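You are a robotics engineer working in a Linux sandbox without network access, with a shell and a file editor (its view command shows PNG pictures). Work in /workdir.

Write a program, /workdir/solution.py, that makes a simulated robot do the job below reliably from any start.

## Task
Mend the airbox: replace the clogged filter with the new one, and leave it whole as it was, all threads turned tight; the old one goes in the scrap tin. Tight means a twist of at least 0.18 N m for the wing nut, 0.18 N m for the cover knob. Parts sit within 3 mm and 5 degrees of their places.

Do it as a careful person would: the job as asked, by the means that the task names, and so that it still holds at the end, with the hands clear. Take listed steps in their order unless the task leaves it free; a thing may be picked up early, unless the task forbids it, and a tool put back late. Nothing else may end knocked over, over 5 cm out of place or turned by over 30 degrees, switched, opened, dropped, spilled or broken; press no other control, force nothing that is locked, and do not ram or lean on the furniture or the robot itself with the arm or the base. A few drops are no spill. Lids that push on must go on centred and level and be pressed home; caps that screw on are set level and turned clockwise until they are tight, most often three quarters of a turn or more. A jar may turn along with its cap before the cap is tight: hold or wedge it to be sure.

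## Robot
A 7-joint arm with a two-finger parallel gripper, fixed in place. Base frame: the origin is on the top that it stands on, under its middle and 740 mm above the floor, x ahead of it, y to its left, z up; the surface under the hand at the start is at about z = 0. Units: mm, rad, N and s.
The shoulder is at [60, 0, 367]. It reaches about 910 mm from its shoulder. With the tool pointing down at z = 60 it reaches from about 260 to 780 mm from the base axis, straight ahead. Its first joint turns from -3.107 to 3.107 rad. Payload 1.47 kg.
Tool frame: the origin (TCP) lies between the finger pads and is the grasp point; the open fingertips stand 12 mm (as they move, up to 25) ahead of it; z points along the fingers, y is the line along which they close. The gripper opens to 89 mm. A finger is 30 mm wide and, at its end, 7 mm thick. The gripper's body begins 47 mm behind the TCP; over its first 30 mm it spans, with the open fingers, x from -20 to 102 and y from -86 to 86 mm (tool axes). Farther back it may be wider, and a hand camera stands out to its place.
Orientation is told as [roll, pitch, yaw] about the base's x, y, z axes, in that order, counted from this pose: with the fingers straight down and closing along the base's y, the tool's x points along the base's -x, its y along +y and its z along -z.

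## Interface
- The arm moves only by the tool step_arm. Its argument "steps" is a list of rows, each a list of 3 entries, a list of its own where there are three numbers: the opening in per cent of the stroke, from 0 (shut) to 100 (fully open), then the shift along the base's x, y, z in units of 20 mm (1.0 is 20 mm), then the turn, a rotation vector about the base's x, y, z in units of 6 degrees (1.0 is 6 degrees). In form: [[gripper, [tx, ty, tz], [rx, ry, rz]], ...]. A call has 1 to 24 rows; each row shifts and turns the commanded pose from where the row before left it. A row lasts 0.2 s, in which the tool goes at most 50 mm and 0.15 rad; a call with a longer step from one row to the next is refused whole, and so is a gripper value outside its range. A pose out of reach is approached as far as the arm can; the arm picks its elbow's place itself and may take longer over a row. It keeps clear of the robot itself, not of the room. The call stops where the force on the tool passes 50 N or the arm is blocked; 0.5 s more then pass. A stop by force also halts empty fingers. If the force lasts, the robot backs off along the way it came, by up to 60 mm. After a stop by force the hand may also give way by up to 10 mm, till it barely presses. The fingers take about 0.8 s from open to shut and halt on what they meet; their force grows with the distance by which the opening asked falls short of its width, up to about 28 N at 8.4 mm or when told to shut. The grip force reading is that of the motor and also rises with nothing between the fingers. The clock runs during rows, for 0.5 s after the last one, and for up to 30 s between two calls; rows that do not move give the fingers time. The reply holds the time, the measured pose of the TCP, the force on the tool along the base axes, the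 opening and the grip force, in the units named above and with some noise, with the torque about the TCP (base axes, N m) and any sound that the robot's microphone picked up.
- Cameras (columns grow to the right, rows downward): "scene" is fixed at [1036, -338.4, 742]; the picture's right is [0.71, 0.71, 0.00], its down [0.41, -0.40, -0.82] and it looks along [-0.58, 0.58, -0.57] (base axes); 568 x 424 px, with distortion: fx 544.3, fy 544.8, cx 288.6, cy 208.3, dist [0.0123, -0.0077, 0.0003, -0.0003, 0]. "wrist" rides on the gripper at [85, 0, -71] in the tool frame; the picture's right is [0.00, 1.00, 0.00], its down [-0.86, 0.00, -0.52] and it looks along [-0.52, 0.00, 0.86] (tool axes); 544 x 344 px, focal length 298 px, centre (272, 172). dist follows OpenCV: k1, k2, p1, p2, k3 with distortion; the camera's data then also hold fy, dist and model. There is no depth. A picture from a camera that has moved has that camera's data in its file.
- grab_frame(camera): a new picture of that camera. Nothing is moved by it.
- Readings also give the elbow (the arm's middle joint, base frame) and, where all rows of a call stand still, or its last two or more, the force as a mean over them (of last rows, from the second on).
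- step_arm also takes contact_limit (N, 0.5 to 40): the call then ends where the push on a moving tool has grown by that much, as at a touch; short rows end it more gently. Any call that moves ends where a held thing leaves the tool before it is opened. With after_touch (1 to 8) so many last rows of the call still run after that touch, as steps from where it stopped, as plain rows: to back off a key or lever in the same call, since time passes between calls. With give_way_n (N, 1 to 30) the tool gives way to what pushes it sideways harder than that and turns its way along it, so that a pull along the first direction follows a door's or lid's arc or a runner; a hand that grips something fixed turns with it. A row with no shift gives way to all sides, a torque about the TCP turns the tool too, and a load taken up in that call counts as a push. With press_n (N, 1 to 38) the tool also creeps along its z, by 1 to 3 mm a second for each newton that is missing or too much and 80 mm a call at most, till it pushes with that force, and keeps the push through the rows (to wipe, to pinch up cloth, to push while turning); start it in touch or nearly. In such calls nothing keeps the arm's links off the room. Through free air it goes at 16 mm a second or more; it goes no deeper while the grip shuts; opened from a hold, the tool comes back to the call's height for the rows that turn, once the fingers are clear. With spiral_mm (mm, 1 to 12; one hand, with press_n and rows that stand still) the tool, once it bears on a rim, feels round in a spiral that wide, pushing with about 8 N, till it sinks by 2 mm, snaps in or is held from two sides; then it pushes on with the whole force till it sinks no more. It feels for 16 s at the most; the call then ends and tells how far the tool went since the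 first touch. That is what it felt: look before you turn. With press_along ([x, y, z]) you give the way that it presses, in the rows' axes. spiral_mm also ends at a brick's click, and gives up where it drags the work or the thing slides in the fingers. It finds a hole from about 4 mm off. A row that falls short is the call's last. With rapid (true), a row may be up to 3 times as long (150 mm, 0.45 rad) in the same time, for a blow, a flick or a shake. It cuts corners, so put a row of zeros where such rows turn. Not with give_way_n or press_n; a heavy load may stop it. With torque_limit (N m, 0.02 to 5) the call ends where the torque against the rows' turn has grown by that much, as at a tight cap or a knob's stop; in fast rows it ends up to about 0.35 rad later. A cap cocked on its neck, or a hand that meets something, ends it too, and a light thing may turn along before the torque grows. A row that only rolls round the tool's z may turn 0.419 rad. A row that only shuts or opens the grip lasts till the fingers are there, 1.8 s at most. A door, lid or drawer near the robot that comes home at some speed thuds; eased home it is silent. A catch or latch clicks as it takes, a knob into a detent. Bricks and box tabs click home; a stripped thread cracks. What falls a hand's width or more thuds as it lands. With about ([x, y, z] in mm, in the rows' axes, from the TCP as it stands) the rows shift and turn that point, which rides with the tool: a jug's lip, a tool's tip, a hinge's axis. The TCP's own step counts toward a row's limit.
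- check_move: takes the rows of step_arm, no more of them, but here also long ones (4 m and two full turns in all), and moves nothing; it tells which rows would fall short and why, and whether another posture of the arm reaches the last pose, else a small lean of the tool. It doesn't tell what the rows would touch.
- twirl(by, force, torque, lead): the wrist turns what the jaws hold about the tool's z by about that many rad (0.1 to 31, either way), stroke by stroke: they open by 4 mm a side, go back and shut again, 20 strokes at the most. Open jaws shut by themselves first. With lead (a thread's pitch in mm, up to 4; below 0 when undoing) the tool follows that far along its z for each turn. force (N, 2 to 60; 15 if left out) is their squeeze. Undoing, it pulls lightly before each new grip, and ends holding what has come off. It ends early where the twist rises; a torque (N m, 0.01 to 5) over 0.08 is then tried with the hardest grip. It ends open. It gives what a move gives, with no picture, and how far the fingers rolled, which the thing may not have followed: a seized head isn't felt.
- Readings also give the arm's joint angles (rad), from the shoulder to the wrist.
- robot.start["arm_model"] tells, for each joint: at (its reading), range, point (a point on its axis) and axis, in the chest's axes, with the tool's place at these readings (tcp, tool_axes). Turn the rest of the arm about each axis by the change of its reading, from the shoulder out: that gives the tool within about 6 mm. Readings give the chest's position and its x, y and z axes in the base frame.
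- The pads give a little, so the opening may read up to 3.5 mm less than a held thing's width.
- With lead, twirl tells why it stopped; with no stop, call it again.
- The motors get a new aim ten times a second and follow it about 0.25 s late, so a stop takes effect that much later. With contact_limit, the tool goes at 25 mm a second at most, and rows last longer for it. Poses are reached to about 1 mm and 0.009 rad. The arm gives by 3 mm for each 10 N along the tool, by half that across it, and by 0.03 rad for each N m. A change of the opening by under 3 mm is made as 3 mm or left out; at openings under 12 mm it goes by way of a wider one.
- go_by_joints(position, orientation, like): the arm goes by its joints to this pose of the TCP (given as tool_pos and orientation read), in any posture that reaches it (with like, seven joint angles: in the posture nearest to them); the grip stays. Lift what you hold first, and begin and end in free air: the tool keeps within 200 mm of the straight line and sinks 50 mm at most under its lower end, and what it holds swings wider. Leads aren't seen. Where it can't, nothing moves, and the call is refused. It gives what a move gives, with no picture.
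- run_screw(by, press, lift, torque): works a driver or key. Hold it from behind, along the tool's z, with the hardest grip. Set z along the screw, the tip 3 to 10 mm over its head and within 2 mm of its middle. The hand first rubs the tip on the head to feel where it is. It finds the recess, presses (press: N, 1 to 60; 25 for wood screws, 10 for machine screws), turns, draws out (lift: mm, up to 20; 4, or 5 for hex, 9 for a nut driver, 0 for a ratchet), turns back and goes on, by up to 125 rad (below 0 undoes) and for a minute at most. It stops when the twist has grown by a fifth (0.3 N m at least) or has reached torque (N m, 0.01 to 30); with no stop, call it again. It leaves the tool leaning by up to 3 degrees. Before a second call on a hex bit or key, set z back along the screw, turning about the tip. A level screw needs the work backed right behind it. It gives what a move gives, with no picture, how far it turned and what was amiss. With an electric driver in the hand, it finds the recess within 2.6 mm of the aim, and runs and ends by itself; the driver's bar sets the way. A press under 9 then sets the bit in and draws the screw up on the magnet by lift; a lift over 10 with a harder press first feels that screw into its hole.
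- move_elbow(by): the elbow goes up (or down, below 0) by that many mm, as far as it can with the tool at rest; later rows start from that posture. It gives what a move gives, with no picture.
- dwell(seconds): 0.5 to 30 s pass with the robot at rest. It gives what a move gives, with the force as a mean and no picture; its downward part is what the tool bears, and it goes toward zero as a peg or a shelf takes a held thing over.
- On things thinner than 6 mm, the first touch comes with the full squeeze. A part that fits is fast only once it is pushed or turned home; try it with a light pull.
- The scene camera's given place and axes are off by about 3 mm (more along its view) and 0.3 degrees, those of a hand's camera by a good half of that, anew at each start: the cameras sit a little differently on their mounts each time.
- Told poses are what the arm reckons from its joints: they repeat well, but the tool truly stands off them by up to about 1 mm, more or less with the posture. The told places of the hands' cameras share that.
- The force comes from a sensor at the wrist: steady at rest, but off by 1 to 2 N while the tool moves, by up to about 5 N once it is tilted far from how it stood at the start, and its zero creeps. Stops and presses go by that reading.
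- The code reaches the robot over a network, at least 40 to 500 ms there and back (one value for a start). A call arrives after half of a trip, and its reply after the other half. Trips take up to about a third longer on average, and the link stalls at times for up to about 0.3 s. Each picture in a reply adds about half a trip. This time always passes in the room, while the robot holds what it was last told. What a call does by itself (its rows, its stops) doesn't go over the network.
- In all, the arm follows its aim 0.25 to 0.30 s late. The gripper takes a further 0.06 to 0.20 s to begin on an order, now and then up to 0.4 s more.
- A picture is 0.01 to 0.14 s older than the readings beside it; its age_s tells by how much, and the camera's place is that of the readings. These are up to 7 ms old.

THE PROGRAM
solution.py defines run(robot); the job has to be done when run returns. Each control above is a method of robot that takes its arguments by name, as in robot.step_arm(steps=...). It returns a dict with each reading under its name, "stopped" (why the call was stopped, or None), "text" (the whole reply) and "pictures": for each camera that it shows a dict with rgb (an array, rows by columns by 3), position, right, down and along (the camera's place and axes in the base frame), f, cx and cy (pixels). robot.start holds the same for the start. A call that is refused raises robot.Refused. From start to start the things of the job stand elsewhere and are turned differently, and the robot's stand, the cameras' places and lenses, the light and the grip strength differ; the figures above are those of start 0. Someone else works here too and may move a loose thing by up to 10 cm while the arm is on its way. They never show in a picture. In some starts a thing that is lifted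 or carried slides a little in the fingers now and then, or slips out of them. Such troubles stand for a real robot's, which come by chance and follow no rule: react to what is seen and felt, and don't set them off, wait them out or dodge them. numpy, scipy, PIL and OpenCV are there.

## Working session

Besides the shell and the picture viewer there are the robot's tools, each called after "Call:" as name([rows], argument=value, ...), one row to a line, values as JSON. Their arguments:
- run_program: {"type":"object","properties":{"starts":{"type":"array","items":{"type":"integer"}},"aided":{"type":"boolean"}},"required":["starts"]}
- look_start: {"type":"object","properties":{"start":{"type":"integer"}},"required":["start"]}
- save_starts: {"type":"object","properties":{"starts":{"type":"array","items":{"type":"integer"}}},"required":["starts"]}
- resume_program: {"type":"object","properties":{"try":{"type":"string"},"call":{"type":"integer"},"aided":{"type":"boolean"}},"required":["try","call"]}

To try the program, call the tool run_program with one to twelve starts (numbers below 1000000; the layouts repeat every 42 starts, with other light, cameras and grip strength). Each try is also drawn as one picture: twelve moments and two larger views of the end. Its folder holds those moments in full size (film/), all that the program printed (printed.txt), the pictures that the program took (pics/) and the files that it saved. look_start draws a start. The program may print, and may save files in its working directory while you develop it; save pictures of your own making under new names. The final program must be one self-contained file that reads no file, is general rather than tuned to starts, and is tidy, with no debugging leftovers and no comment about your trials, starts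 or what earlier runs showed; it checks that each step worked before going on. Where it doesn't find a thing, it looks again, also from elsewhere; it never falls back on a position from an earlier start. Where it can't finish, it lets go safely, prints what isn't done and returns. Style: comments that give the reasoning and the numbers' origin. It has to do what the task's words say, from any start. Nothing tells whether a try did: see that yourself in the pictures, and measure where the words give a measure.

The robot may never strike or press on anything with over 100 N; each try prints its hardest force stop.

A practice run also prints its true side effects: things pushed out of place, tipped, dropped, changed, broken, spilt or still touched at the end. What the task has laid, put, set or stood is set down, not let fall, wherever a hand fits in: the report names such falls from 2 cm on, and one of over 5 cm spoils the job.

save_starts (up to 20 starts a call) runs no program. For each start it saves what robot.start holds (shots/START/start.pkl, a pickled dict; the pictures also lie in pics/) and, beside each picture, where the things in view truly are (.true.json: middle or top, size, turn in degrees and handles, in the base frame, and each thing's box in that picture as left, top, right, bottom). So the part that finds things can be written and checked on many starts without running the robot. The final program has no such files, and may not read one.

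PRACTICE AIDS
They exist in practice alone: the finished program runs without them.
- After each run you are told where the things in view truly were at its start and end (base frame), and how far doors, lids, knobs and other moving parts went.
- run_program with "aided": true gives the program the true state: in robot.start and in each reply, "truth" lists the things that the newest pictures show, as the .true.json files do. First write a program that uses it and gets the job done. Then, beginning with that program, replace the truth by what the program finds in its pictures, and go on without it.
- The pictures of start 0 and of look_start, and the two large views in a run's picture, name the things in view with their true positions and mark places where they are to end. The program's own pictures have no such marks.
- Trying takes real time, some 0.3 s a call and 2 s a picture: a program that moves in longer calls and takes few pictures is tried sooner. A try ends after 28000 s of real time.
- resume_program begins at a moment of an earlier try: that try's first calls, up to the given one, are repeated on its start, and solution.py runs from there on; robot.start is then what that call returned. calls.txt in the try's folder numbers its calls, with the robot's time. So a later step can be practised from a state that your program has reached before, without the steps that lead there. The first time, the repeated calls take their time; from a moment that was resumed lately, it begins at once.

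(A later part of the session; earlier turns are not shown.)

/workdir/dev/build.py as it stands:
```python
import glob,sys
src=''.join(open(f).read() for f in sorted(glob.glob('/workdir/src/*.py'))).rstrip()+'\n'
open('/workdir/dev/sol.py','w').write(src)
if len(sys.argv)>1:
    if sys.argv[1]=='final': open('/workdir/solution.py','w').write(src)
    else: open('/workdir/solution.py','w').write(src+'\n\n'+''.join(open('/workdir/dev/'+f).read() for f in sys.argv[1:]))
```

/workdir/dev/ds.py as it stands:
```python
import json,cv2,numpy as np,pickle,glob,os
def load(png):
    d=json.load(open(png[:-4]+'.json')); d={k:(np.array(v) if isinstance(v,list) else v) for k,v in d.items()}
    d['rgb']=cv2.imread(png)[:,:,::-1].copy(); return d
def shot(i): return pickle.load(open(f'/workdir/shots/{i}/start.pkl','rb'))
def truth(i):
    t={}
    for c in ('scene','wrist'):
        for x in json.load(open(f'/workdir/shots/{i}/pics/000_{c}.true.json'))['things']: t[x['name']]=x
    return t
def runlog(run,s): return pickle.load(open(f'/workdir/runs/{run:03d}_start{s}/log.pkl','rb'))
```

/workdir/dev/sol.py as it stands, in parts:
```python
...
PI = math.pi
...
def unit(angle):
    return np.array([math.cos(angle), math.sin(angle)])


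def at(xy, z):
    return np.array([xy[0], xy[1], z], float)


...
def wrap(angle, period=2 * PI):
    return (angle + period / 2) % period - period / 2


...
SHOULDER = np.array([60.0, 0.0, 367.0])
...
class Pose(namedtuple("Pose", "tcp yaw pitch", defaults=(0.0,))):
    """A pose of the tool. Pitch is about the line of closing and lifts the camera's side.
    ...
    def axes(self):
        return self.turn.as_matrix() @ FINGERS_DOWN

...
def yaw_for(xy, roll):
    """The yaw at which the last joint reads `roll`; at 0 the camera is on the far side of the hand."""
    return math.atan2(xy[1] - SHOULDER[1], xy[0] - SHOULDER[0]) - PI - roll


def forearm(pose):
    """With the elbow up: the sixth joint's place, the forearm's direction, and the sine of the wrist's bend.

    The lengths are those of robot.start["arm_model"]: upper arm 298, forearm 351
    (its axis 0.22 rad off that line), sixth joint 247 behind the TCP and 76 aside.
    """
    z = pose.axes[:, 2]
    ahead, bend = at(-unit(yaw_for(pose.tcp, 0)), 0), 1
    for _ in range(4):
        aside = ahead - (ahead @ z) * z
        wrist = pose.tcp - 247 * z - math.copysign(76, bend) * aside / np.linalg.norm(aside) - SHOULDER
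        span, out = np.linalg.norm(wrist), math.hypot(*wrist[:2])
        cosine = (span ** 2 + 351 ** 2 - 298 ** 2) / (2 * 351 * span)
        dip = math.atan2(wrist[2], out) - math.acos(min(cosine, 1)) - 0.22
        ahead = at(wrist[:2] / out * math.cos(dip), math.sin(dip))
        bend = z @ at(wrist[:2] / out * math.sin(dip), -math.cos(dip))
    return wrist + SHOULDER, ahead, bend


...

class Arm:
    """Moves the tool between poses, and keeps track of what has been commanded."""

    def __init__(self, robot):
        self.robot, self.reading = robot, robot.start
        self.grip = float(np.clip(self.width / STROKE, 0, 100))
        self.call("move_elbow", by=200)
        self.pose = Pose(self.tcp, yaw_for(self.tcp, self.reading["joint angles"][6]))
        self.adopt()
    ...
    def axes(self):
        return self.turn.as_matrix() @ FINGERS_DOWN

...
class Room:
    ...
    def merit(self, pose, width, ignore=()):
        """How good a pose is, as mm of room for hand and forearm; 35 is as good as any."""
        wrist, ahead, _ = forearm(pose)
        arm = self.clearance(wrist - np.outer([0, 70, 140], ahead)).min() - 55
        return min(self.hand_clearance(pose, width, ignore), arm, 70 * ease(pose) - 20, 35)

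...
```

```bash
cd /workdir && cat > dev/qq.py <<'E'
import sys,re
run,s,a,b=map(int,sys.argv[1:5]); last=None
for l in open(f'/workdir/runs/{run:03d}_start{s}/log.txt'):
    m=re.match(r'\s+#(\d+) \d+ (\w+).*p:(\[[^]]*\]).* q:(\[[^]]*\])',l)
    if m and a<=int(m[1])<=b:
        q=eval(m[4])
        if last is None or max(abs(x-y) for x,y in zip(q,last))>0.08 or m[2]!='step': print(m[1],m[2],[round(x) for x in eval(m[3])],[round(x,2) for x in q])
        last=q
E
python3 dev/qq.py 21 7 128 141; echo; python3 dev/qq.py 21 15 296 331; for s in 2 3 4 5 7 8 9 10 12 13 15 20; do grep -o 'q:\[[^]]*\]' runs/021_start$s/log.txt | sed 's/q://' | python3 -c "
import sys,numpy as np
q=np.array([eval(l) for l in sys.stdin]); print($s,'maxq3',abs(q[:,2]).max(),'q5',abs(q[:,4]).max(),'minq6',q[:,5].min(),'q7',abs(q[:,6]).max(),end=' | ')"; done
```

```text
128 step [170, 510, 200] [0.98, 0.35, 0.4, 2.0, -0.19, 0.82, 0.7]
135 step [171, 510, 219] [0.97, 0.32, 0.41, 1.99, -0.17, 0.86, 0.69]
138 step [-121, 349, 219] [2.29, -0.09, -0.24, 2.48, -0.03, 0.75, 1.29]
141 step [-120, 349, 191] [2.96, -0.04, -0.91, 2.51, -0.05, 0.66, 1.3]

297 step [488, 586, 105] [1.07, 1.04, -0.3, 1.23, 0.85, 0.76, 1.77]
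298 step [488, 585, 57] [1.05, 1.14, -0.27, 1.18, 0.87, 0.71, 1.74]
301 step [488, 586, 85] [1.06, 1.07, -0.28, 1.22, 0.85, 0.73, 1.76]
304 step [488, 586, 240] [1.09, 0.82, -0.35, 1.23, 0.72, 0.95, 1.92]
305 step [284, 583, 239] [1.5, 0.43, -0.37, 1.88, 0.69, 0.59, 2.09]
306 step [247, 367, 240] [1.61, -0.08, -0.51, 2.39, -0.05, 0.82, 2.44]
307 move [248, 367, 240] [1.61, -0.08, -0.51, 2.39, -0.05, 0.82, 2.44]
310 step [248, 365, 156] [1.67, 0.15, -0.57, 2.46, 0.15, 0.57, 2.29]
313 step [248, 367, 240] [1.67, -0.09, -0.57, 2.39, -0.06, 0.82, 2.44]
314 step [267, 390, 240] [1.98, -0.2, -0.94, 2.56, -0.08, 0.41, -0.37]
315 step [276, 400, 239] [2.72, -0.51, -1.74, 2.23, -0.08, 0.86, -1.58]
317 move [275, 400, 241] [2.87, -0.28, -1.93, 2.22, 0.23, 0.88, -1.81]
319 step [275, 400, 78] [3.05, -0.87, -2.19, 2.23, -0.51, 0.54, -1.43]
322 step [275, 400, 46] [3.06, -0.98, -2.23, 2.2, -0.67, 0.52, -1.35]
327 step [275, 399, 238] [2.66, -0.75, -1.65, 2.23, -0.39, 0.9, -1.35]
330 step [273, 515, 238] [3.06, -1.31, -1.57, 1.83, -0.99, 1.2, -0.85]
2 maxq3 1.122 q5 0.595 minq6 0.724 q7 2.695 | 3 maxq3 0.841 q5 1.216 minq6 0.281 q7 2.988 | 4 maxq3 1.368 q5 1.138 minq6 0.319 q7 2.695 | 5 maxq3 1.386 q5 1.063 minq6 0.318 q7 2.887 | 7 maxq3 0.909 q5 0.417 minq6 0.428 q7 2.676 | 8 maxq3 1.073 q5 0.819 minq6 0.278 q7 2.71 | 9 maxq3 1.121 q5 0.911 minq6 0.255 q7 2.782 | 10 maxq3 2.051 q5 1.187 minq6 0.374 q7 2.606 | 12 maxq3 1.141 q5 1.084 minq6 0.145 q7 2.847 | 13 maxq3 2.829 q5 1.154 minq6 0.265 q7 2.793 | 15 maxq3 2.234 q5 0.993 minq6 0.204 q7 2.478 | 20 maxq3 1.063 q5 0.89 minq6 0.141 q7 2.648 | 
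```

```bash
cd /workdir && python3 - <<'E'
p='src/15_arm.py'; s=open(p).read()
i=s.index('def forearm(pose):'); j=s.index('class Arm:')
s=s[:i]+'''def posture(pose):
    """With the elbow straight up: the seven joint angles, the sixth joint's place and the forearm's direction.

    The sizes are those of robot.start["arm_model"]: upper arm 298 and forearm 351, their axes
    0.18 and 0.22 rad off those lines; the sixth joint 247 behind the TCP and 76 aside.
    """
    x, y, z = pose.axes.T
    ahead, bend = at(-unit(yaw_for(pose.tcp, 0)), 0), 1
    for _ in range(4):
        aside = ahead - (ahead @ z) * z
        wrist = pose.tcp - 247 * z - math.copysign(76, bend) * aside / np.linalg.norm(aside) - SHOULDER
        span, swing = np.linalg.norm(wrist), math.atan2(wrist[1], wrist[0])
        rise = math.asin(wrist[2] / span)
        up, down = (math.acos(min((span ** 2 + a ** 2 - b ** 2) / (2 * a * span), 1)) for a, b in ((298, 351), (351, 298)))
        lean, dip = PI / 2 - rise - up - 0.18, rise - down - 0.22
        ahead = at(unit(swing) * math.cos(dip), math.sin(dip))
        bend = z @ at(unit(swing) * math.sin(dip), -math.cos(dip))
    nominal = yaw_for(pose.tcp, pose.yaw)
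    joints = [swing, lean, 0, PI / 2 - lean - dip, math.atan2(z[:2] @ unit(swing + PI / 2), bend),
              math.acos(ahead @ z), nominal + wrap(-math.atan2(ahead @ y, ahead @ x) - nominal)]
    return np.array(joints), wrist + SHOULDER, ahead


def ease(pose):
    """How far a pose is from the arm's limits: 1 is ample, below 0 is unusable."""
    joints, wrist, _ = posture(pose)
    span = np.linalg.norm(wrist - SHOULDER)
    # The hand must stay bent down from the forearm: where the two line up, the wrist flips over.
    bend = math.sin(joints[5]) * math.cos(joints[4])
    # Beyond 1.8 rad to the left, the arm comes near the post on its stand.
    return min((646 - span) / 25, (span - 150) / 40, (bend - 0.05) / 0.2, (2.9 - abs(joints[6])) / 0.3,
               (1.9 - joints[0]) / 0.2, 1)


'''+s[j:]
open(p,'w').write(s)
p='src/40_room.py'; s=open(p).read()
s=s.replace("wrist, ahead, _ = forearm(pose)","_, wrist, ahead = posture(pose)")
open(p,'w').write(s)
E
python3 dev/build.py; cat > dev/fk.py <<'E'
import sys; sys.path.insert(0,'/workdir/dev')
from sol import *
from ds import *
M=shot(0)['arm_model']
def fk(q):
    p=np.array(M['tcp']); R=np.array(M['tool_axes']).T
    for i in range(6,-1,-1):
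        r=Rotation.from_rotvec(np.array(M['axis'][i])*(q[i]-M['at'][i])).as_matrix(); c=np.array(M['point'][i])
        p=c+r@(p-c); R=r@R
    return p+[0,0,366.8],R
def ik(pose,q0,q3):
    def f(v):
        p,R=fk(np.r_[v[:2],q3,v[2:]]); return np.r_[p-pose.tcp,300*Rotation.from_matrix(R@pose.axes.T).as_rotvec()]
    v=least_squares(f,np.r_[q0[:2],q0[3:]]).x; return np.r_[v[:2],q3,v[2:]]
if __name__=='__main__':
  np.set_printoptions(precision=2,suppress=True,linewidth=200)
  for r,z,roll,pitch in ((250,240,0.5,-0.42),(330,240,0,0),(400,240,2,0),(450,240,1.5,0.44),(520,240,-1,0),(600,240,-1.2,0.44),(670,240,0,0),(400,60,0,0)):
    xy=SHOULDER[:2]+r*unit(0.5); pose=Pose(at(xy,z),yaw_for(xy,roll),pitch); q=posture(pose)[0]; q0=ik(pose,q,0); o=''
    qq=q0
    for q3 in (0.2,0.4,0.6,0.8,1.2):
        qq=ik(pose,qq,q3); o+=f' {q3}:{np.round(fk((qq+q0)/2)[0]-pose.tcp).astype(int)}'
    print(r,z,q,'err',round(abs(q-q0).max(),2),o)
E
python3 dev/fk.py
```

```text
250 240 [ 0.37 -0.3   0.    2.59  0.16  1.25  0.29] err 0.0  0.2:[0 0 0] 0.4:[0 0 2] 0.6:[1 1 5] 0.8:[ 2  2 10] 1.2:[-1 13 58]
330 240 [ 0.5  -0.35  0.    2.66  0.    0.83  0.  ] err 0.0  0.2:[0 0 1] 0.4:[0 0 2] 0.6:[1 1 6] 0.8:[ 1  2 13] 1.2:[-12   7  78]
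400 240 [ 0.5  -0.11  0.    2.43  0.    0.82  2.  ] err 0.0  0.2:[0 0 0] 0.4:[0 0 1] 0.6:[0 1 2] 0.8:[1 1 5] 1.2:[ 3  6 24]
450 240 [ 0.68  0.09  0.    2.23 -0.55  0.95  2.03] err 0.0  0.2:[0 0 0] 0.4:[ 0  0 -1] 0.6:[-1 -1 -2] 0.8:[-1 -1 -5] 1.2:[ -6  -5 -19]
520 240 [ 0.5   0.26  0.    1.97  0.    0.91 -1.  ] err 0.0  0.2:[ 0  0 -1] 0.4:[-1  0 -3] 0.6:[-2 -1 -7] 0.8:[ -5  -2 -14] 1.2:[-22  -4 -49]
600 240 [ 0.37  0.45  0.    1.75  0.55  0.91 -1.67] err 0.0  0.2:[ 0  0 -1] 0.4:[-2 -1 -5] 0.6:[ -4  -2 -13] 0.8:[ -9  -3 -25] 1.2:[-39   0 -76]
670 240 [ 0.5   0.79  0.    1.13  0.    1.21 -0.  ] err 0.0  0.2:[-1  0 -1] 0.4:[-3  0 -6] 0.6:[ -6   1 -13] 0.8:[-13   3 -24] 1.2:[-37  14 -52]
400 60 [0.5  0.39 0.   2.49 0.   0.26 0.  ] err 0.0  0.2:[-1  0 -1] 0.4:[-4  0 -4] 0.6:[-12  -1 -11] 0.8:[-27  -2 -22] 1.2:[-114  -14  -65]
```

```bash
cd /workdir && ls && ls src dev runs | head -150
```

```text
dev
pics
runs
shots
solution.py
src
start0
dev:
README
__pycache__
base.py
build.py
ds.py
fk.py
lg.py
mont.py
qq.py
sol.py
t_box.py
t_occ.py
t_stat.py
x_aided.py
x_log.py
x_survey.py

runs:
003_start0
004_start0
005_start0
006_start0
007_start0
008_start0
009_start0
010_start0
011_start0
012_start0
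013_start0
014_start0
015_start0
016_start0
017_start0
018_start0
019_start1
019_start10
019_start11
019_start12
019_start15
019_start20
019_start21
019_start26
019_start29
019_start4
019_start5
019_start6
020_start1
020_start11
020_start20
020_start6
021_start10
021_start12
021_start13
021_start15
021_start2
021_start20
021_start3
021_start4
021_start5
021_start7
021_start8
021_start9

src:
10_head.py
12_parts.py
15_arm.py
20_view.py
30_find.py
40_room.py
60_job.py
```

```bash
cd /workdir && cat src/10_head.py src/12_parts.py src/15_arm.py
```

```text
"""Replace the airbox's filter.

The airbox is a stack on one stud: filter, lid, wing nut, seal, cover, knob.
The parts come off from the top and are set down on free bench, the filters are
swapped, and the parts go back in reverse order. All lengths are in mm, in the
base frame, with the bench at z = 0.
"""
import math
from collections import namedtuple
from functools import cached_property

import cv2
import numpy as np
from scipy.optimize import least_squares
from scipy.spatial.transform import Rotation

PI = math.pi


class Trouble(Exception):
    """A step did not work and cannot be put right."""


class Slipped(Exception):
    """The held part has left the fingers."""


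def unit(angle):
    return np.array([math.cos(angle), math.sin(angle)])


def at(xy, z):
    return np.array([xy[0], xy[1], z], float)


def gap(a, b):
    """Distance between two places as seen from above."""
    return math.hypot(a[0] - b[0], a[1] - b[1])


def wrap(angle, period=2 * PI):
    return (angle + period / 2) % period - period / 2


def ramp(value, low, high):
    """0 at low, 1 at high, linear between them."""
    return np.clip((value - low) / (high - low), 0, 1)


# The parts, measured on the airbox. seat: height of the underside when in place.
# hold: height of the TCP over the underside, such that the fingertips reach well down the
# part and still clear what is under it. width: reading when held. opening: to pass over it.
Part = namedtuple("Part", "name radius height seat hold width opening")
KNOB = Part("cover knob", 18, 19, 169, 27.5, 33.6, 52)
COVER = Part("cover", 72, 103, 66, 116.6, 40, 60)
SEAL = Part("seal", 7.5, 12, 140, 27.5, 14.9, 34)
NUT = Part("wing nut", 20, 19, 128, 28, 16.6, 53)
LID = Part("filter lid", 60, 23, 105, 36.3, 34.1, 54)
OLD_FILTER = Part("clogged filter", 58, 46, 66, 46, 26.4, 45)
NEW_FILTER = OLD_FILTER._replace(name="new filter")

STUD_TOP = 179.5
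TIN_HALF, TIN_RIM, TIN_FLOOR = 75, 28, 4


# ---------------------------------------------------------------- the arm

SHOULDER = np.array([60.0, 0.0, 367.0])
FINGERS_DOWN = np.diag([-1.0, 1.0, -1.0])
STROKE = 0.89  # mm of opening for each per cent


class Pose(namedtuple("Pose", "tcp yaw pitch", defaults=(0.0,))):
    """A pose of the tool. Pitch is about the line of closing and lifts the camera's side.

    Yaw is not wrapped, so that it also tells how far the wrist is wound.
    """

    @property
    def turn(self):
        return Rotation.from_euler("yz", [self.pitch, self.yaw])

    @property
    def axes(self):
        return self.turn.as_matrix() @ FINGERS_DOWN

    def at_height(self, z):
        return self._replace(tcp=at(self.tcp, z))

    def towards(self, other, share):
        return Pose(*(a + share * (b - a) for a, b in zip(self, other)))


def yaw_for(xy, roll):
    """The yaw at which the last joint reads `roll`; at 0 the camera is on the far side of the hand."""
    return math.atan2(xy[1] - SHOULDER[1], xy[0] - SHOULDER[0]) - PI - roll


def posture(pose):
    """With the elbow straight up: the seven joint angles, the sixth joint's place and the forearm's direction.

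    The sizes are those of robot.start["arm_model"]: upper arm 298 and forearm 351, their axes
    0.18 and 0.22 rad off those lines; the sixth joint 247 behind the TCP and 76 aside.
    """
    x, y, z = pose.axes.T
    ahead, bend = at(-unit(yaw_for(pose.tcp, 0)), 0), 1
    for _ in range(4):
        aside = ahead - (ahead @ z) * z
        wrist = pose.tcp - 247 * z - math.copysign(76, bend) * aside / np.linalg.norm(aside) - SHOULDER
        span, swing = np.linalg.norm(wrist), math.atan2(wrist[1], wrist[0])
        rise = math.asin(wrist[2] / span)
        up, down = (math.acos(min((span ** 2 + a ** 2 - b ** 2) / (2 * a * span), 1)) for a, b in ((298, 351), (351, 298)))
        lean, dip = PI / 2 - rise - up - 0.18, rise - down - 0.22
        ahead = at(unit(swing) * math.cos(dip), math.sin(dip))
        bend = z @ at(unit(swing) * math.sin(dip), -math.cos(dip))
    nominal = yaw_for(pose.tcp, pose.yaw)
    joints = [swing, lean, 0, PI / 2 - lean - dip, math.atan2(z[:2] @ unit(swing + PI / 2), bend),
              math.acos(ahead @ z), nominal + wrap(-math.atan2(ahead @ y, ahead @ x) - nominal)]
    return np.array(joints), wrist + SHOULDER, ahead


def ease(pose):
    """How far a pose is from the arm's limits: 1 is ample, below 0 is unusable."""
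    joints, wrist, _ = posture(pose)
    span = np.linalg.norm(wrist - SHOULDER)
    # The hand must stay bent down from the forearm: where the two line up, the wrist flips over.
    bend = math.sin(joints[5]) * math.cos(joints[4])
    # Beyond 1.8 rad to the left, the arm comes near the post on its stand.
    return min((646 - span) / 25, (span - 150) / 40, (bend - 0.05) / 0.2, (2.9 - abs(joints[6])) / 0.3,
               (1.9 - joints[0]) / 0.2, 1)


class Arm:
    """Moves the tool between poses, and keeps track of what has been commanded."""

    def __init__(self, robot):
        self.robot, self.reading = robot, robot.start
        self.grip = float(np.clip(self.width / STROKE, 0, 100))
        self.call("move_elbow", by=200)
        self.pose = Pose(self.tcp, yaw_for(self.tcp, self.reading["joint angles"][6]))
        self.adopt()

    def call(self, control, **arguments):
        self.reading = getattr(self.robot, control)(**arguments)
        return self.reading["stopped"]

    @property
    def tcp(self):
        return np.array(self.reading["tool_pos"], float)

    @property
    def turn(self):
        return Rotation.from_euler("xyz", self.reading["orientation"])

    @property
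    def axes(self):
        return self.turn.as_matrix() @ FINGERS_DOWN

    @property
    def width(self):
        return self.reading["width"]

    def adopt(self, yaw_near=None):
        """Take the measured pose for the commanded one, after a call that left that open."""
        near = self.pose.yaw if yaw_near is None else yaw_near
        _, pitch, yaw = self.reading["orientation"]
        self.pose = Pose(self.tcp, near + wrap(yaw - near), pitch)
        self.aim_turn = self.turn

    def send(self, rows, **options):
        rows = [[self.grip, (shift / 20).tolist(), (np.degrees(turn) / 6).tolist()] for shift, turn in rows]
        for i in range(0, len(rows), 24):
            stopped = self.call("step_arm", steps=rows[i:i + 24], **options)
            if stopped:
                return stopped
        return None

    def rest(self, rows=1, **options):
        return self.send([(np.zeros(3), np.zeros(3))] * rows, **options)

    def open_to(self, width):
        self.grip = min(width / STROKE, 100)
        self.rest()

    def rows_to(self, goal, step):
        """Rows for a straight move, each within the limits of 50 mm and 0.15 rad."""
        way = goal.tcp - self.pose.tcp
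        swing = abs(goal.yaw - self.pose.yaw) + abs(goal.pitch - self.pose.pitch)
        n = max(1, math.ceil(np.linalg.norm(way) / step), math.ceil(swing / 0.13))
        # Any tilt that is left over from a contact is taken out along the way.
        left = (self.aim_turn * self.pose.turn.inv()).as_rotvec()
        n = max(n, math.ceil(np.linalg.norm(left) / 0.015))
        turns = [Rotation.from_rotvec(left * (1 - i / n)) * self.pose.towards(goal, i / n).turn for i in range(n + 1)]
        return [(way / n, (b * a.inv()).as_rotvec()) for a, b in zip(turns, turns[1:])]

    def move(self, goal, step=45):
        """Go through free air, and make sure of arriving."""
        for _ in range(4):
            stopped = self.send(self.rows_to(goal, step))
            if stopped:
                self.adopt(yaw_for(self.tcp, self.reading["joint angles"][6]))
                raise Slipped() if "left the tool" in stopped else Trouble(f"the arm was stopped: {stopped}")
            self.pose, self.aim_turn = goal, goal.turn
            if self.settled():
                return
            self.adopt(yaw_for(self.tcp, self.reading["joint angles"][6]))
        raise Trouble("the arm cannot reach a pose that it needs")

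    def settled(self):
        """Is the tool where it was sent? Poses are reached to about 1 mm and 0.009 rad."""
        for waits in (1, 0):
            miss, twist = self.tcp - self.pose.tcp, (self.turn * self.aim_turn.inv()).as_rotvec()
            if np.linalg.norm(miss) < 1.6 and np.linalg.norm(twist) < 0.016:
                # Each miss is mostly chance, so only a share of it is put down to the bookkeeping.
                self.pose = self.pose._replace(tcp=self.pose.tcp + 0.3 * miss)
                self.aim_turn = Rotation.from_rotvec(0.3 * twist) * self.aim_turn
                return True
            if waits:
                self.rest(2)
        return False

    def feel(self, z, step=5, limit=4):
        """Go straight up or down to a height, or until something is touched; True at a touch."""
        goal = self.pose.at_height(z)
        stopped = self.send(self.rows_to(goal, step), contact_limit=limit)
        self.pose, self.aim_turn = goal, goal.turn
        if stopped or abs(self.tcp[2] - z) > 1.6:
            self.pose = goal.at_height(self.tcp[2])
        if stopped and "left the tool" in stopped:
            raise Slipped()
        return bool(stopped)

    def spiral(self):
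        """Let a part that bears on a rim feel its way in."""
        self.rest(2, press_n=8, spiral_mm=4, press_along=[0, 0, -1])
        self.adopt()

    def tidy_elbow(self):
        """Rolling the wrist lets the elbow wander aside; bring it back up."""
        if abs(self.reading["joint angles"][2]) > 0.45:
            self.call("move_elbow", by=200)

    def roll(self, angle, step=0.39, **options):
        """Turn about the upright tool's own axis, which may go at 0.419 rad a row."""
        n = math.ceil(abs(angle) / step)
        stopped = self.send([(np.zeros(3), np.array([0, 0, angle / n]))] * n, **options)
        if stopped and "left the tool" in stopped:
            raise Slipped()
        if stopped:
            near = yaw_for(self.tcp, self.reading["joint angles"][6])
            angle = near + wrap(self.reading["orientation"][2] - near) - self.pose.yaw
        self.pose = self.pose._replace(yaw=self.pose.yaw + angle)
        self.aim_turn = Rotation.from_rotvec([0, 0, angle]) * self.aim_turn
        return stopped
```

```bash
cd /workdir && cat src/20_view.py src/30_find.py src/40_room.py
```

```text
# ---------------------------------------------------------------- pictures

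def finger_reach(width):
    """How far the fingertips stand ahead of the TCP at an opening.

    The fingers swing on 55 mm links, which gives the stated 12 mm when open
    and 25 mm when nearly shut.
    """
    return math.sqrt(55 ** 2 - (width / 2 - 8.9) ** 2) - 30


class Plan:
    """A square, level patch of the room on a grid: rows run along y, columns along x."""

    def __init__(self, centre, half, step):
        self.centre, self.step = np.array(centre[:2], float), step
        self.n = int(round(half / step))
        line = np.arange(-self.n, self.n + 1) * step
        self.x, self.y = np.meshgrid(self.centre[0] + line, self.centre[1] + line)

    def points(self, z):
        return np.dstack([self.x, self.y, np.full_like(self.x, z)])

    def distance(self, xy):
        return np.hypot(self.x - xy[0], self.y - xy[1])

    def best(self, score):
        """Place and value of a map's highest cell."""
        i = np.unravel_index(np.argmax(score), score.shape)
        return np.array([self.x[i], self.y[i]]), float(score[i])


class View:
    """One picture with its camera.

    `mount` corrects the told pose of the camera: a shift and a rotation vector,
    both in the camera's own axes. `hand` is (TCP, tool axes, opening) for the
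    wrist camera, so that the fingers can be masked out. `wood` is the colour of
    the bench, if that is known.
    """

    def __init__(self, picture, mount=np.zeros(6), hand=None, wood=None):
        self.picture, self.hand, self.wood = picture, hand, wood
        self.rgb = np.asarray(picture["rgb"], np.float32)
        told = np.array([picture[k] for k in ("right", "down", "along")], float)
        self.origin = np.array(picture["position"], float) + mount[:3] @ told
        self.axes = Rotation.from_rotvec(mount[3:]).as_matrix() @ told
        self.clear = np.ones(self.rgb.shape[:2], np.float32)
        if hand is not None:
            self.mask_fingers(*hand)

    def mask_fingers(self, tcp, axes, width):
        tip = finger_reach(width)
        # Two boxes a side, 1.5 mm oversize: the pad, and the wider link behind it.
        for side in (-1, 1):
            for thick, front, back in ((9, tip + 1.5, -20), (16, tip - 12, -30), (44, tip - 38, -45)):
                self.mask([tcp + axes @ [x, side * y, z] for x in (-16.5, 16.5)
                           for y in (width / 2 - 1, width / 2 + thick) for z in (front, back)])

    def mask(self, corners):
        """Leave out what lies behind the convex body with these corners."""
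        u, v = self.project(np.array(corners))
        hull = cv2.convexHull(np.round(np.c_[u, v]).astype(np.int32))
        cv2.fillConvexPoly(self.clear, hull, 0)

    def project(self, points):
        p = self.picture
        c = (points - self.origin) @ self.axes.T
        depth = np.maximum(c[..., 2], 1)
        x, y = np.clip(c[..., 0] / depth, -3, 3), np.clip(c[..., 1] / depth, -3, 3)
        if p.get("dist") is not None:
            k1, k2, p1, p2, k3 = p["dist"]
            rr = np.minimum(x * x + y * y, 1.5)
            k = 1 + rr * (k1 + rr * (k2 + rr * k3))
            x, y = (x * k + 2 * p1 * x * y + p2 * (rr + 2 * x * x),
                    y * k + 2 * p2 * x * y + p1 * (rr + 2 * y * y))
        return p["cx"] - 0.5 + p["f"] * x, p["cy"] - 0.5 + p.get("fy", p["f"]) * y

    def sample(self, points, image=None):
        """The picture's (or a like-sized map's) values at a 2-D array of points, and which are seen."""
        u, v = (a.astype(np.float32) for a in self.project(points))
        values = cv2.remap(self.rgb if image is None else image, u, v, cv2.INTER_LINEAR,
                           borderMode=cv2.BORDER_REPLICATE)
        return values, cv2.remap(self.clear, u, v, cv2.INTER_LINEAR) > 0.99

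    @cached_property
    def logs(self):
        """Logarithms of red and of the ratios green to red and blue to red."""
        r, g, b = np.log(cv2.GaussianBlur(self.rgb, (0, 0), 0.8) + 4).transpose(2, 0, 1)
        return np.dstack([r, g - r, b - r])

    @cached_property
    def tone(self):
        """The same, less those of bare bench, which takes out exposure and colour cast."""
        return self.logs - (wood_colour([self]) if self.wood is None else self.wood)


def wood_colour(views):
    """Wood fills most of any wide view, and is the one large surface with far less blue than red."""
    pixels = np.concatenate([v.logs[v.clear > 0] for v in views])
    wood = (pixels[:, 2] < -0.5) & (abs(pixels[:, 1] + 0.38) < 0.28)
    return np.median(pixels[wood] if wood.sum() > 500 else pixels, axis=0)


def airbox_scores(view, plan):
    """How well each place fits the closed airbox: a dark drum with lighter things round it."""
    red = view.tone[..., 0].copy()
    away = np.arctan2(plan.y - view.origin[1], plan.x - view.origin[0])
    steep = np.arctan2(view.origin[2] - 140, plan.distance(view.origin))

    def tone(radius, angle, z):
        return view.sample(np.dstack([plan.x + radius * np.cos(away + angle),
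                                      plan.y + radius * np.sin(away + angle), z + 0 * away]), red)

    def mean(values):
        count = sum(seen for _, seen in values)
        return sum(v * seen for v, seen in values) / np.maximum(count, 0.8 * len(values))

    inside = [tone(r, a, z) for z in (80, 135) for r in (30, 60) for a in np.arange(8) * PI / 4]
    # The outline: both flanks, and the far half of the shoulder (radius 20, 50 mm from the axis).
    pairs = [[tone(70 + d, a, z) for d in (-8, 8)] for a in (-PI / 2, PI / 2) for z in (85, 105, 125)]
    for a in np.linspace(-PI / 2, PI / 2, 9):
        lean = np.arctan2(np.sin(steep), np.cos(steep) * math.cos(a))
        pairs.append([tone(50 + r * np.sin(lean), a, 137 + r * np.cos(lean)) for r in (12, 28)])
    dark = mean([(ramp(v, -0.2, -0.6), seen) for v, seen in inside])
    edge = mean([(ramp(o - i, 0.05, 0.45), si & so) for (i, si), (o, so) in pairs])
    return dark ** 2 * edge


# ---------------------------------------------------------------- free space

def outside(a, b):
    """Distance from a corner, given the distances beyond its two faces; below 0 inside."""
    return np.hypot(np.maximum(a, 0), np.maximum(b, 0)) + np.minimum(np.maximum(a, b), 0)


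class Block(namedtuple("Block", "xy radius top half yaw", defaults=((0, 0), 0.0))):
    """An upright block with rounded corners; with no half sides it is a cylinder."""

    def distance(self, points):
        offset = points[..., :2] - self.xy
        return outside(abs(offset @ unit(self.yaw)) - self.half[0],
                       abs(offset @ unit(self.yaw + PI / 2)) - self.half[1]) - self.radius


STAND = Block((0, 40), 0, 100, (140, 185))  # the plate that the robot stands on, taken generously
BENCH_RADIUS = 430  # farther from the airbox, wooden walls cannot be told from the bench


def hand_balls(width):
    """The hand as balls (x, y, z, radius) in the tool's axes, from the robot's description."""
    balls = [(80, 0, -75, 28), (0, 0, -110, 48), (0, 0, -175, 55), (0, 0, -247, 65)]
    for side in (-1, 1):
        balls += [(x, side * (width / 2 + 3), finger_reach(width) - 6, 6) for x in (-9, 9)]
        balls += [(0, side * (width / 2 + 20), -22, 20), (0, side * 55, -75, 32)]
    return np.array(balls, float)


def bare_bench(view):
    """A map of the pixels that show bare bench: wide, wood-coloured patches with no sharp edge."""
    tone = cv2.GaussianBlur(view.tone, (0, 0), 1)
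    slope = np.hypot(cv2.Sobel(tone, cv2.CV_32F, 1, 0), cv2.Sobel(tone, cv2.CV_32F, 0, 1)) / 8
    # The grain changes by up to half as much from pixel to pixel.
    smooth = (slope < [0.05, 0.025, 0.04]).all(axis=2)
    red, green, blue = tone.transpose(2, 0, 1)
    # Sheen makes wood nearly as pale as paper; so a patch is judged by its median as well.
    maybe = smooth & (view.clear > 0) & (red > -1.1) & (abs(green) < 0.28) & (abs(blue + 0.1) < 0.48)
    count, labels, stats, _ = cv2.connectedComponentsWithStats(
        cv2.morphologyEx(maybe.astype(np.uint8), cv2.MORPH_OPEN, np.ones((5, 5))), connectivity=4)
    bare = np.zeros(labels.shape, np.uint8)
    for i in range(1, count):
        if stats[i, cv2.CC_STAT_AREA] > 1500 and np.median(blue[labels == i]) < 0.17:
            bare[labels == i] = 1
    # Growing by two pixels gives back what the edges' blur took, and closes specks.
    return cv2.dilate(bare, np.ones((5, 5))).astype(np.float32)


class Room:
    """What is in the way: known things as blocks, and all else that was not seen to be bare bench."""

    def __init__(self, axis, views, blocks):
        self.axis, self.plan = axis, Plan(axis, BENCH_RADIUS + 120, 4)
        self.blocks = {"stand": STAND, **blocks}
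        free = np.zeros(self.plan.x.shape, bool)
        for view in views:
            bare, seen = view.sample(self.plan.points(0), bare_bench(view))
            free |= seen & (bare > 0.9)
        # Known things may go away, so their places count as bench, shadows included.
        for block in blocks.values():
            free |= block.distance(self.plan.points(0)) < 30
        far = self.plan.distance(axis) > BENCH_RADIUS
        # Of other things only the outline is known. Narrow ones are taken to be low, and those
        # over 45 mm across to be as tall as the leaflet, but for the stand's deep shadow.
        other = ~free & ~far & (STAND.distance(self.plan.points(0)) > 75)
        disc = cv2.getStructuringElement(cv2.MORPH_ELLIPSE, (11, 11))
        wide = cv2.morphologyEx(other.astype(np.uint8), cv2.MORPH_OPEN, disc) > 0
        self.unknown = [(self.distance_map(~free), 25), (self.distance_map(wide | far), 270)]

    def distance_map(self, taken):
        outside, inside = (cv2.distanceTransform(m.astype(np.uint8), cv2.DIST_L2, 5) for m in (~taken, taken))
        return (outside - inside) * self.plan.step

    def clearance(self, points, ignore=()):
        """Distance of points from the nearest thing."""
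        cell = np.round((points[..., :2] - self.plan.centre) / self.plan.step).astype(int) + self.plan.n
        cell = np.clip(cell, 0, 2 * self.plan.n)
        things = [(side[cell[..., 1], cell[..., 0]], top) for side, top in self.unknown]
        things += [(b.distance(points), b.top) for name, b in self.blocks.items() if name not in ignore]
        return np.min([outside(side, points[..., 2] - top) for side, top in things], axis=0)

    def hand_clearance(self, pose, width, ignore=()):
        balls = hand_balls(width)
        centres = pose.tcp[..., None, :] + balls[:, :3] @ pose.axes.T
        return (self.clearance(centres, ignore) - balls[:, 3]).min(axis=-1)

    def merit(self, pose, width, ignore=()):
        """How good a pose is, as mm of room for hand and forearm; 35 is as good as any."""
        _, wrist, ahead = posture(pose)
        arm = self.clearance(wrist - np.outer([0, 70, 140], ahead)).min() - 55
        return min(self.hand_clearance(pose, width, ignore), arm, 70 * ease(pose) - 20, 35)

    def reserve(self, part):
        """Choose the spot where a part is to wait, and keep it."""
        spots = Plan(self.axis, BENCH_RADIUS, 10).points(0).reshape(-1, 3)
        floor = self.clearance(spots, [part.name]) - part.radius
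        spots, floor = spots[floor > 5], floor[floor > 5]
        hand = np.sort([self.hand_clearance(Pose(spots + [0, 0, part.hold], yaw), part.opening, [part.name])
                        for yaw in np.arange(12) * PI / 6], axis=0)[-5]
        # On the way there the hand, 90 mm to a side, must pass the leaflet.
        way = np.min([self.clearance(at(self.axis, 200) + t * (spots - at(self.axis, 0)), ["airbox"])
                      for t in (0.4, 0.6, 0.8, 1)], axis=0) - 90
        radii = np.arange(250, 801, 10)
        easy = [min(ease(Pose(at(SHOULDER[:2] + [r, 0], z + part.hold), -PI)) for z in (0, STUD_TOP + 15))
                for r in radii]
        easy = np.interp(np.linalg.norm(spots[:, :2] - SHOULDER[:2], axis=1), radii, easy, -1, -1)
        room = np.min([floor, 1.5 * hand, 3 * way, 90 * easy - 15], axis=0)
        if not (room > 0).any():
            raise Trouble(f"there is no room on the bench for the {part.name}")
        # Room counts up to 45 mm; beyond that, a short way is better.
        score = room.clip(max=45) - 0.04 * np.linalg.norm(spots[:, :2] - self.axis, axis=1)
        self.blocks[part.name] = Block(spots[np.argmax(score), :2], part.radius, part.height)
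```

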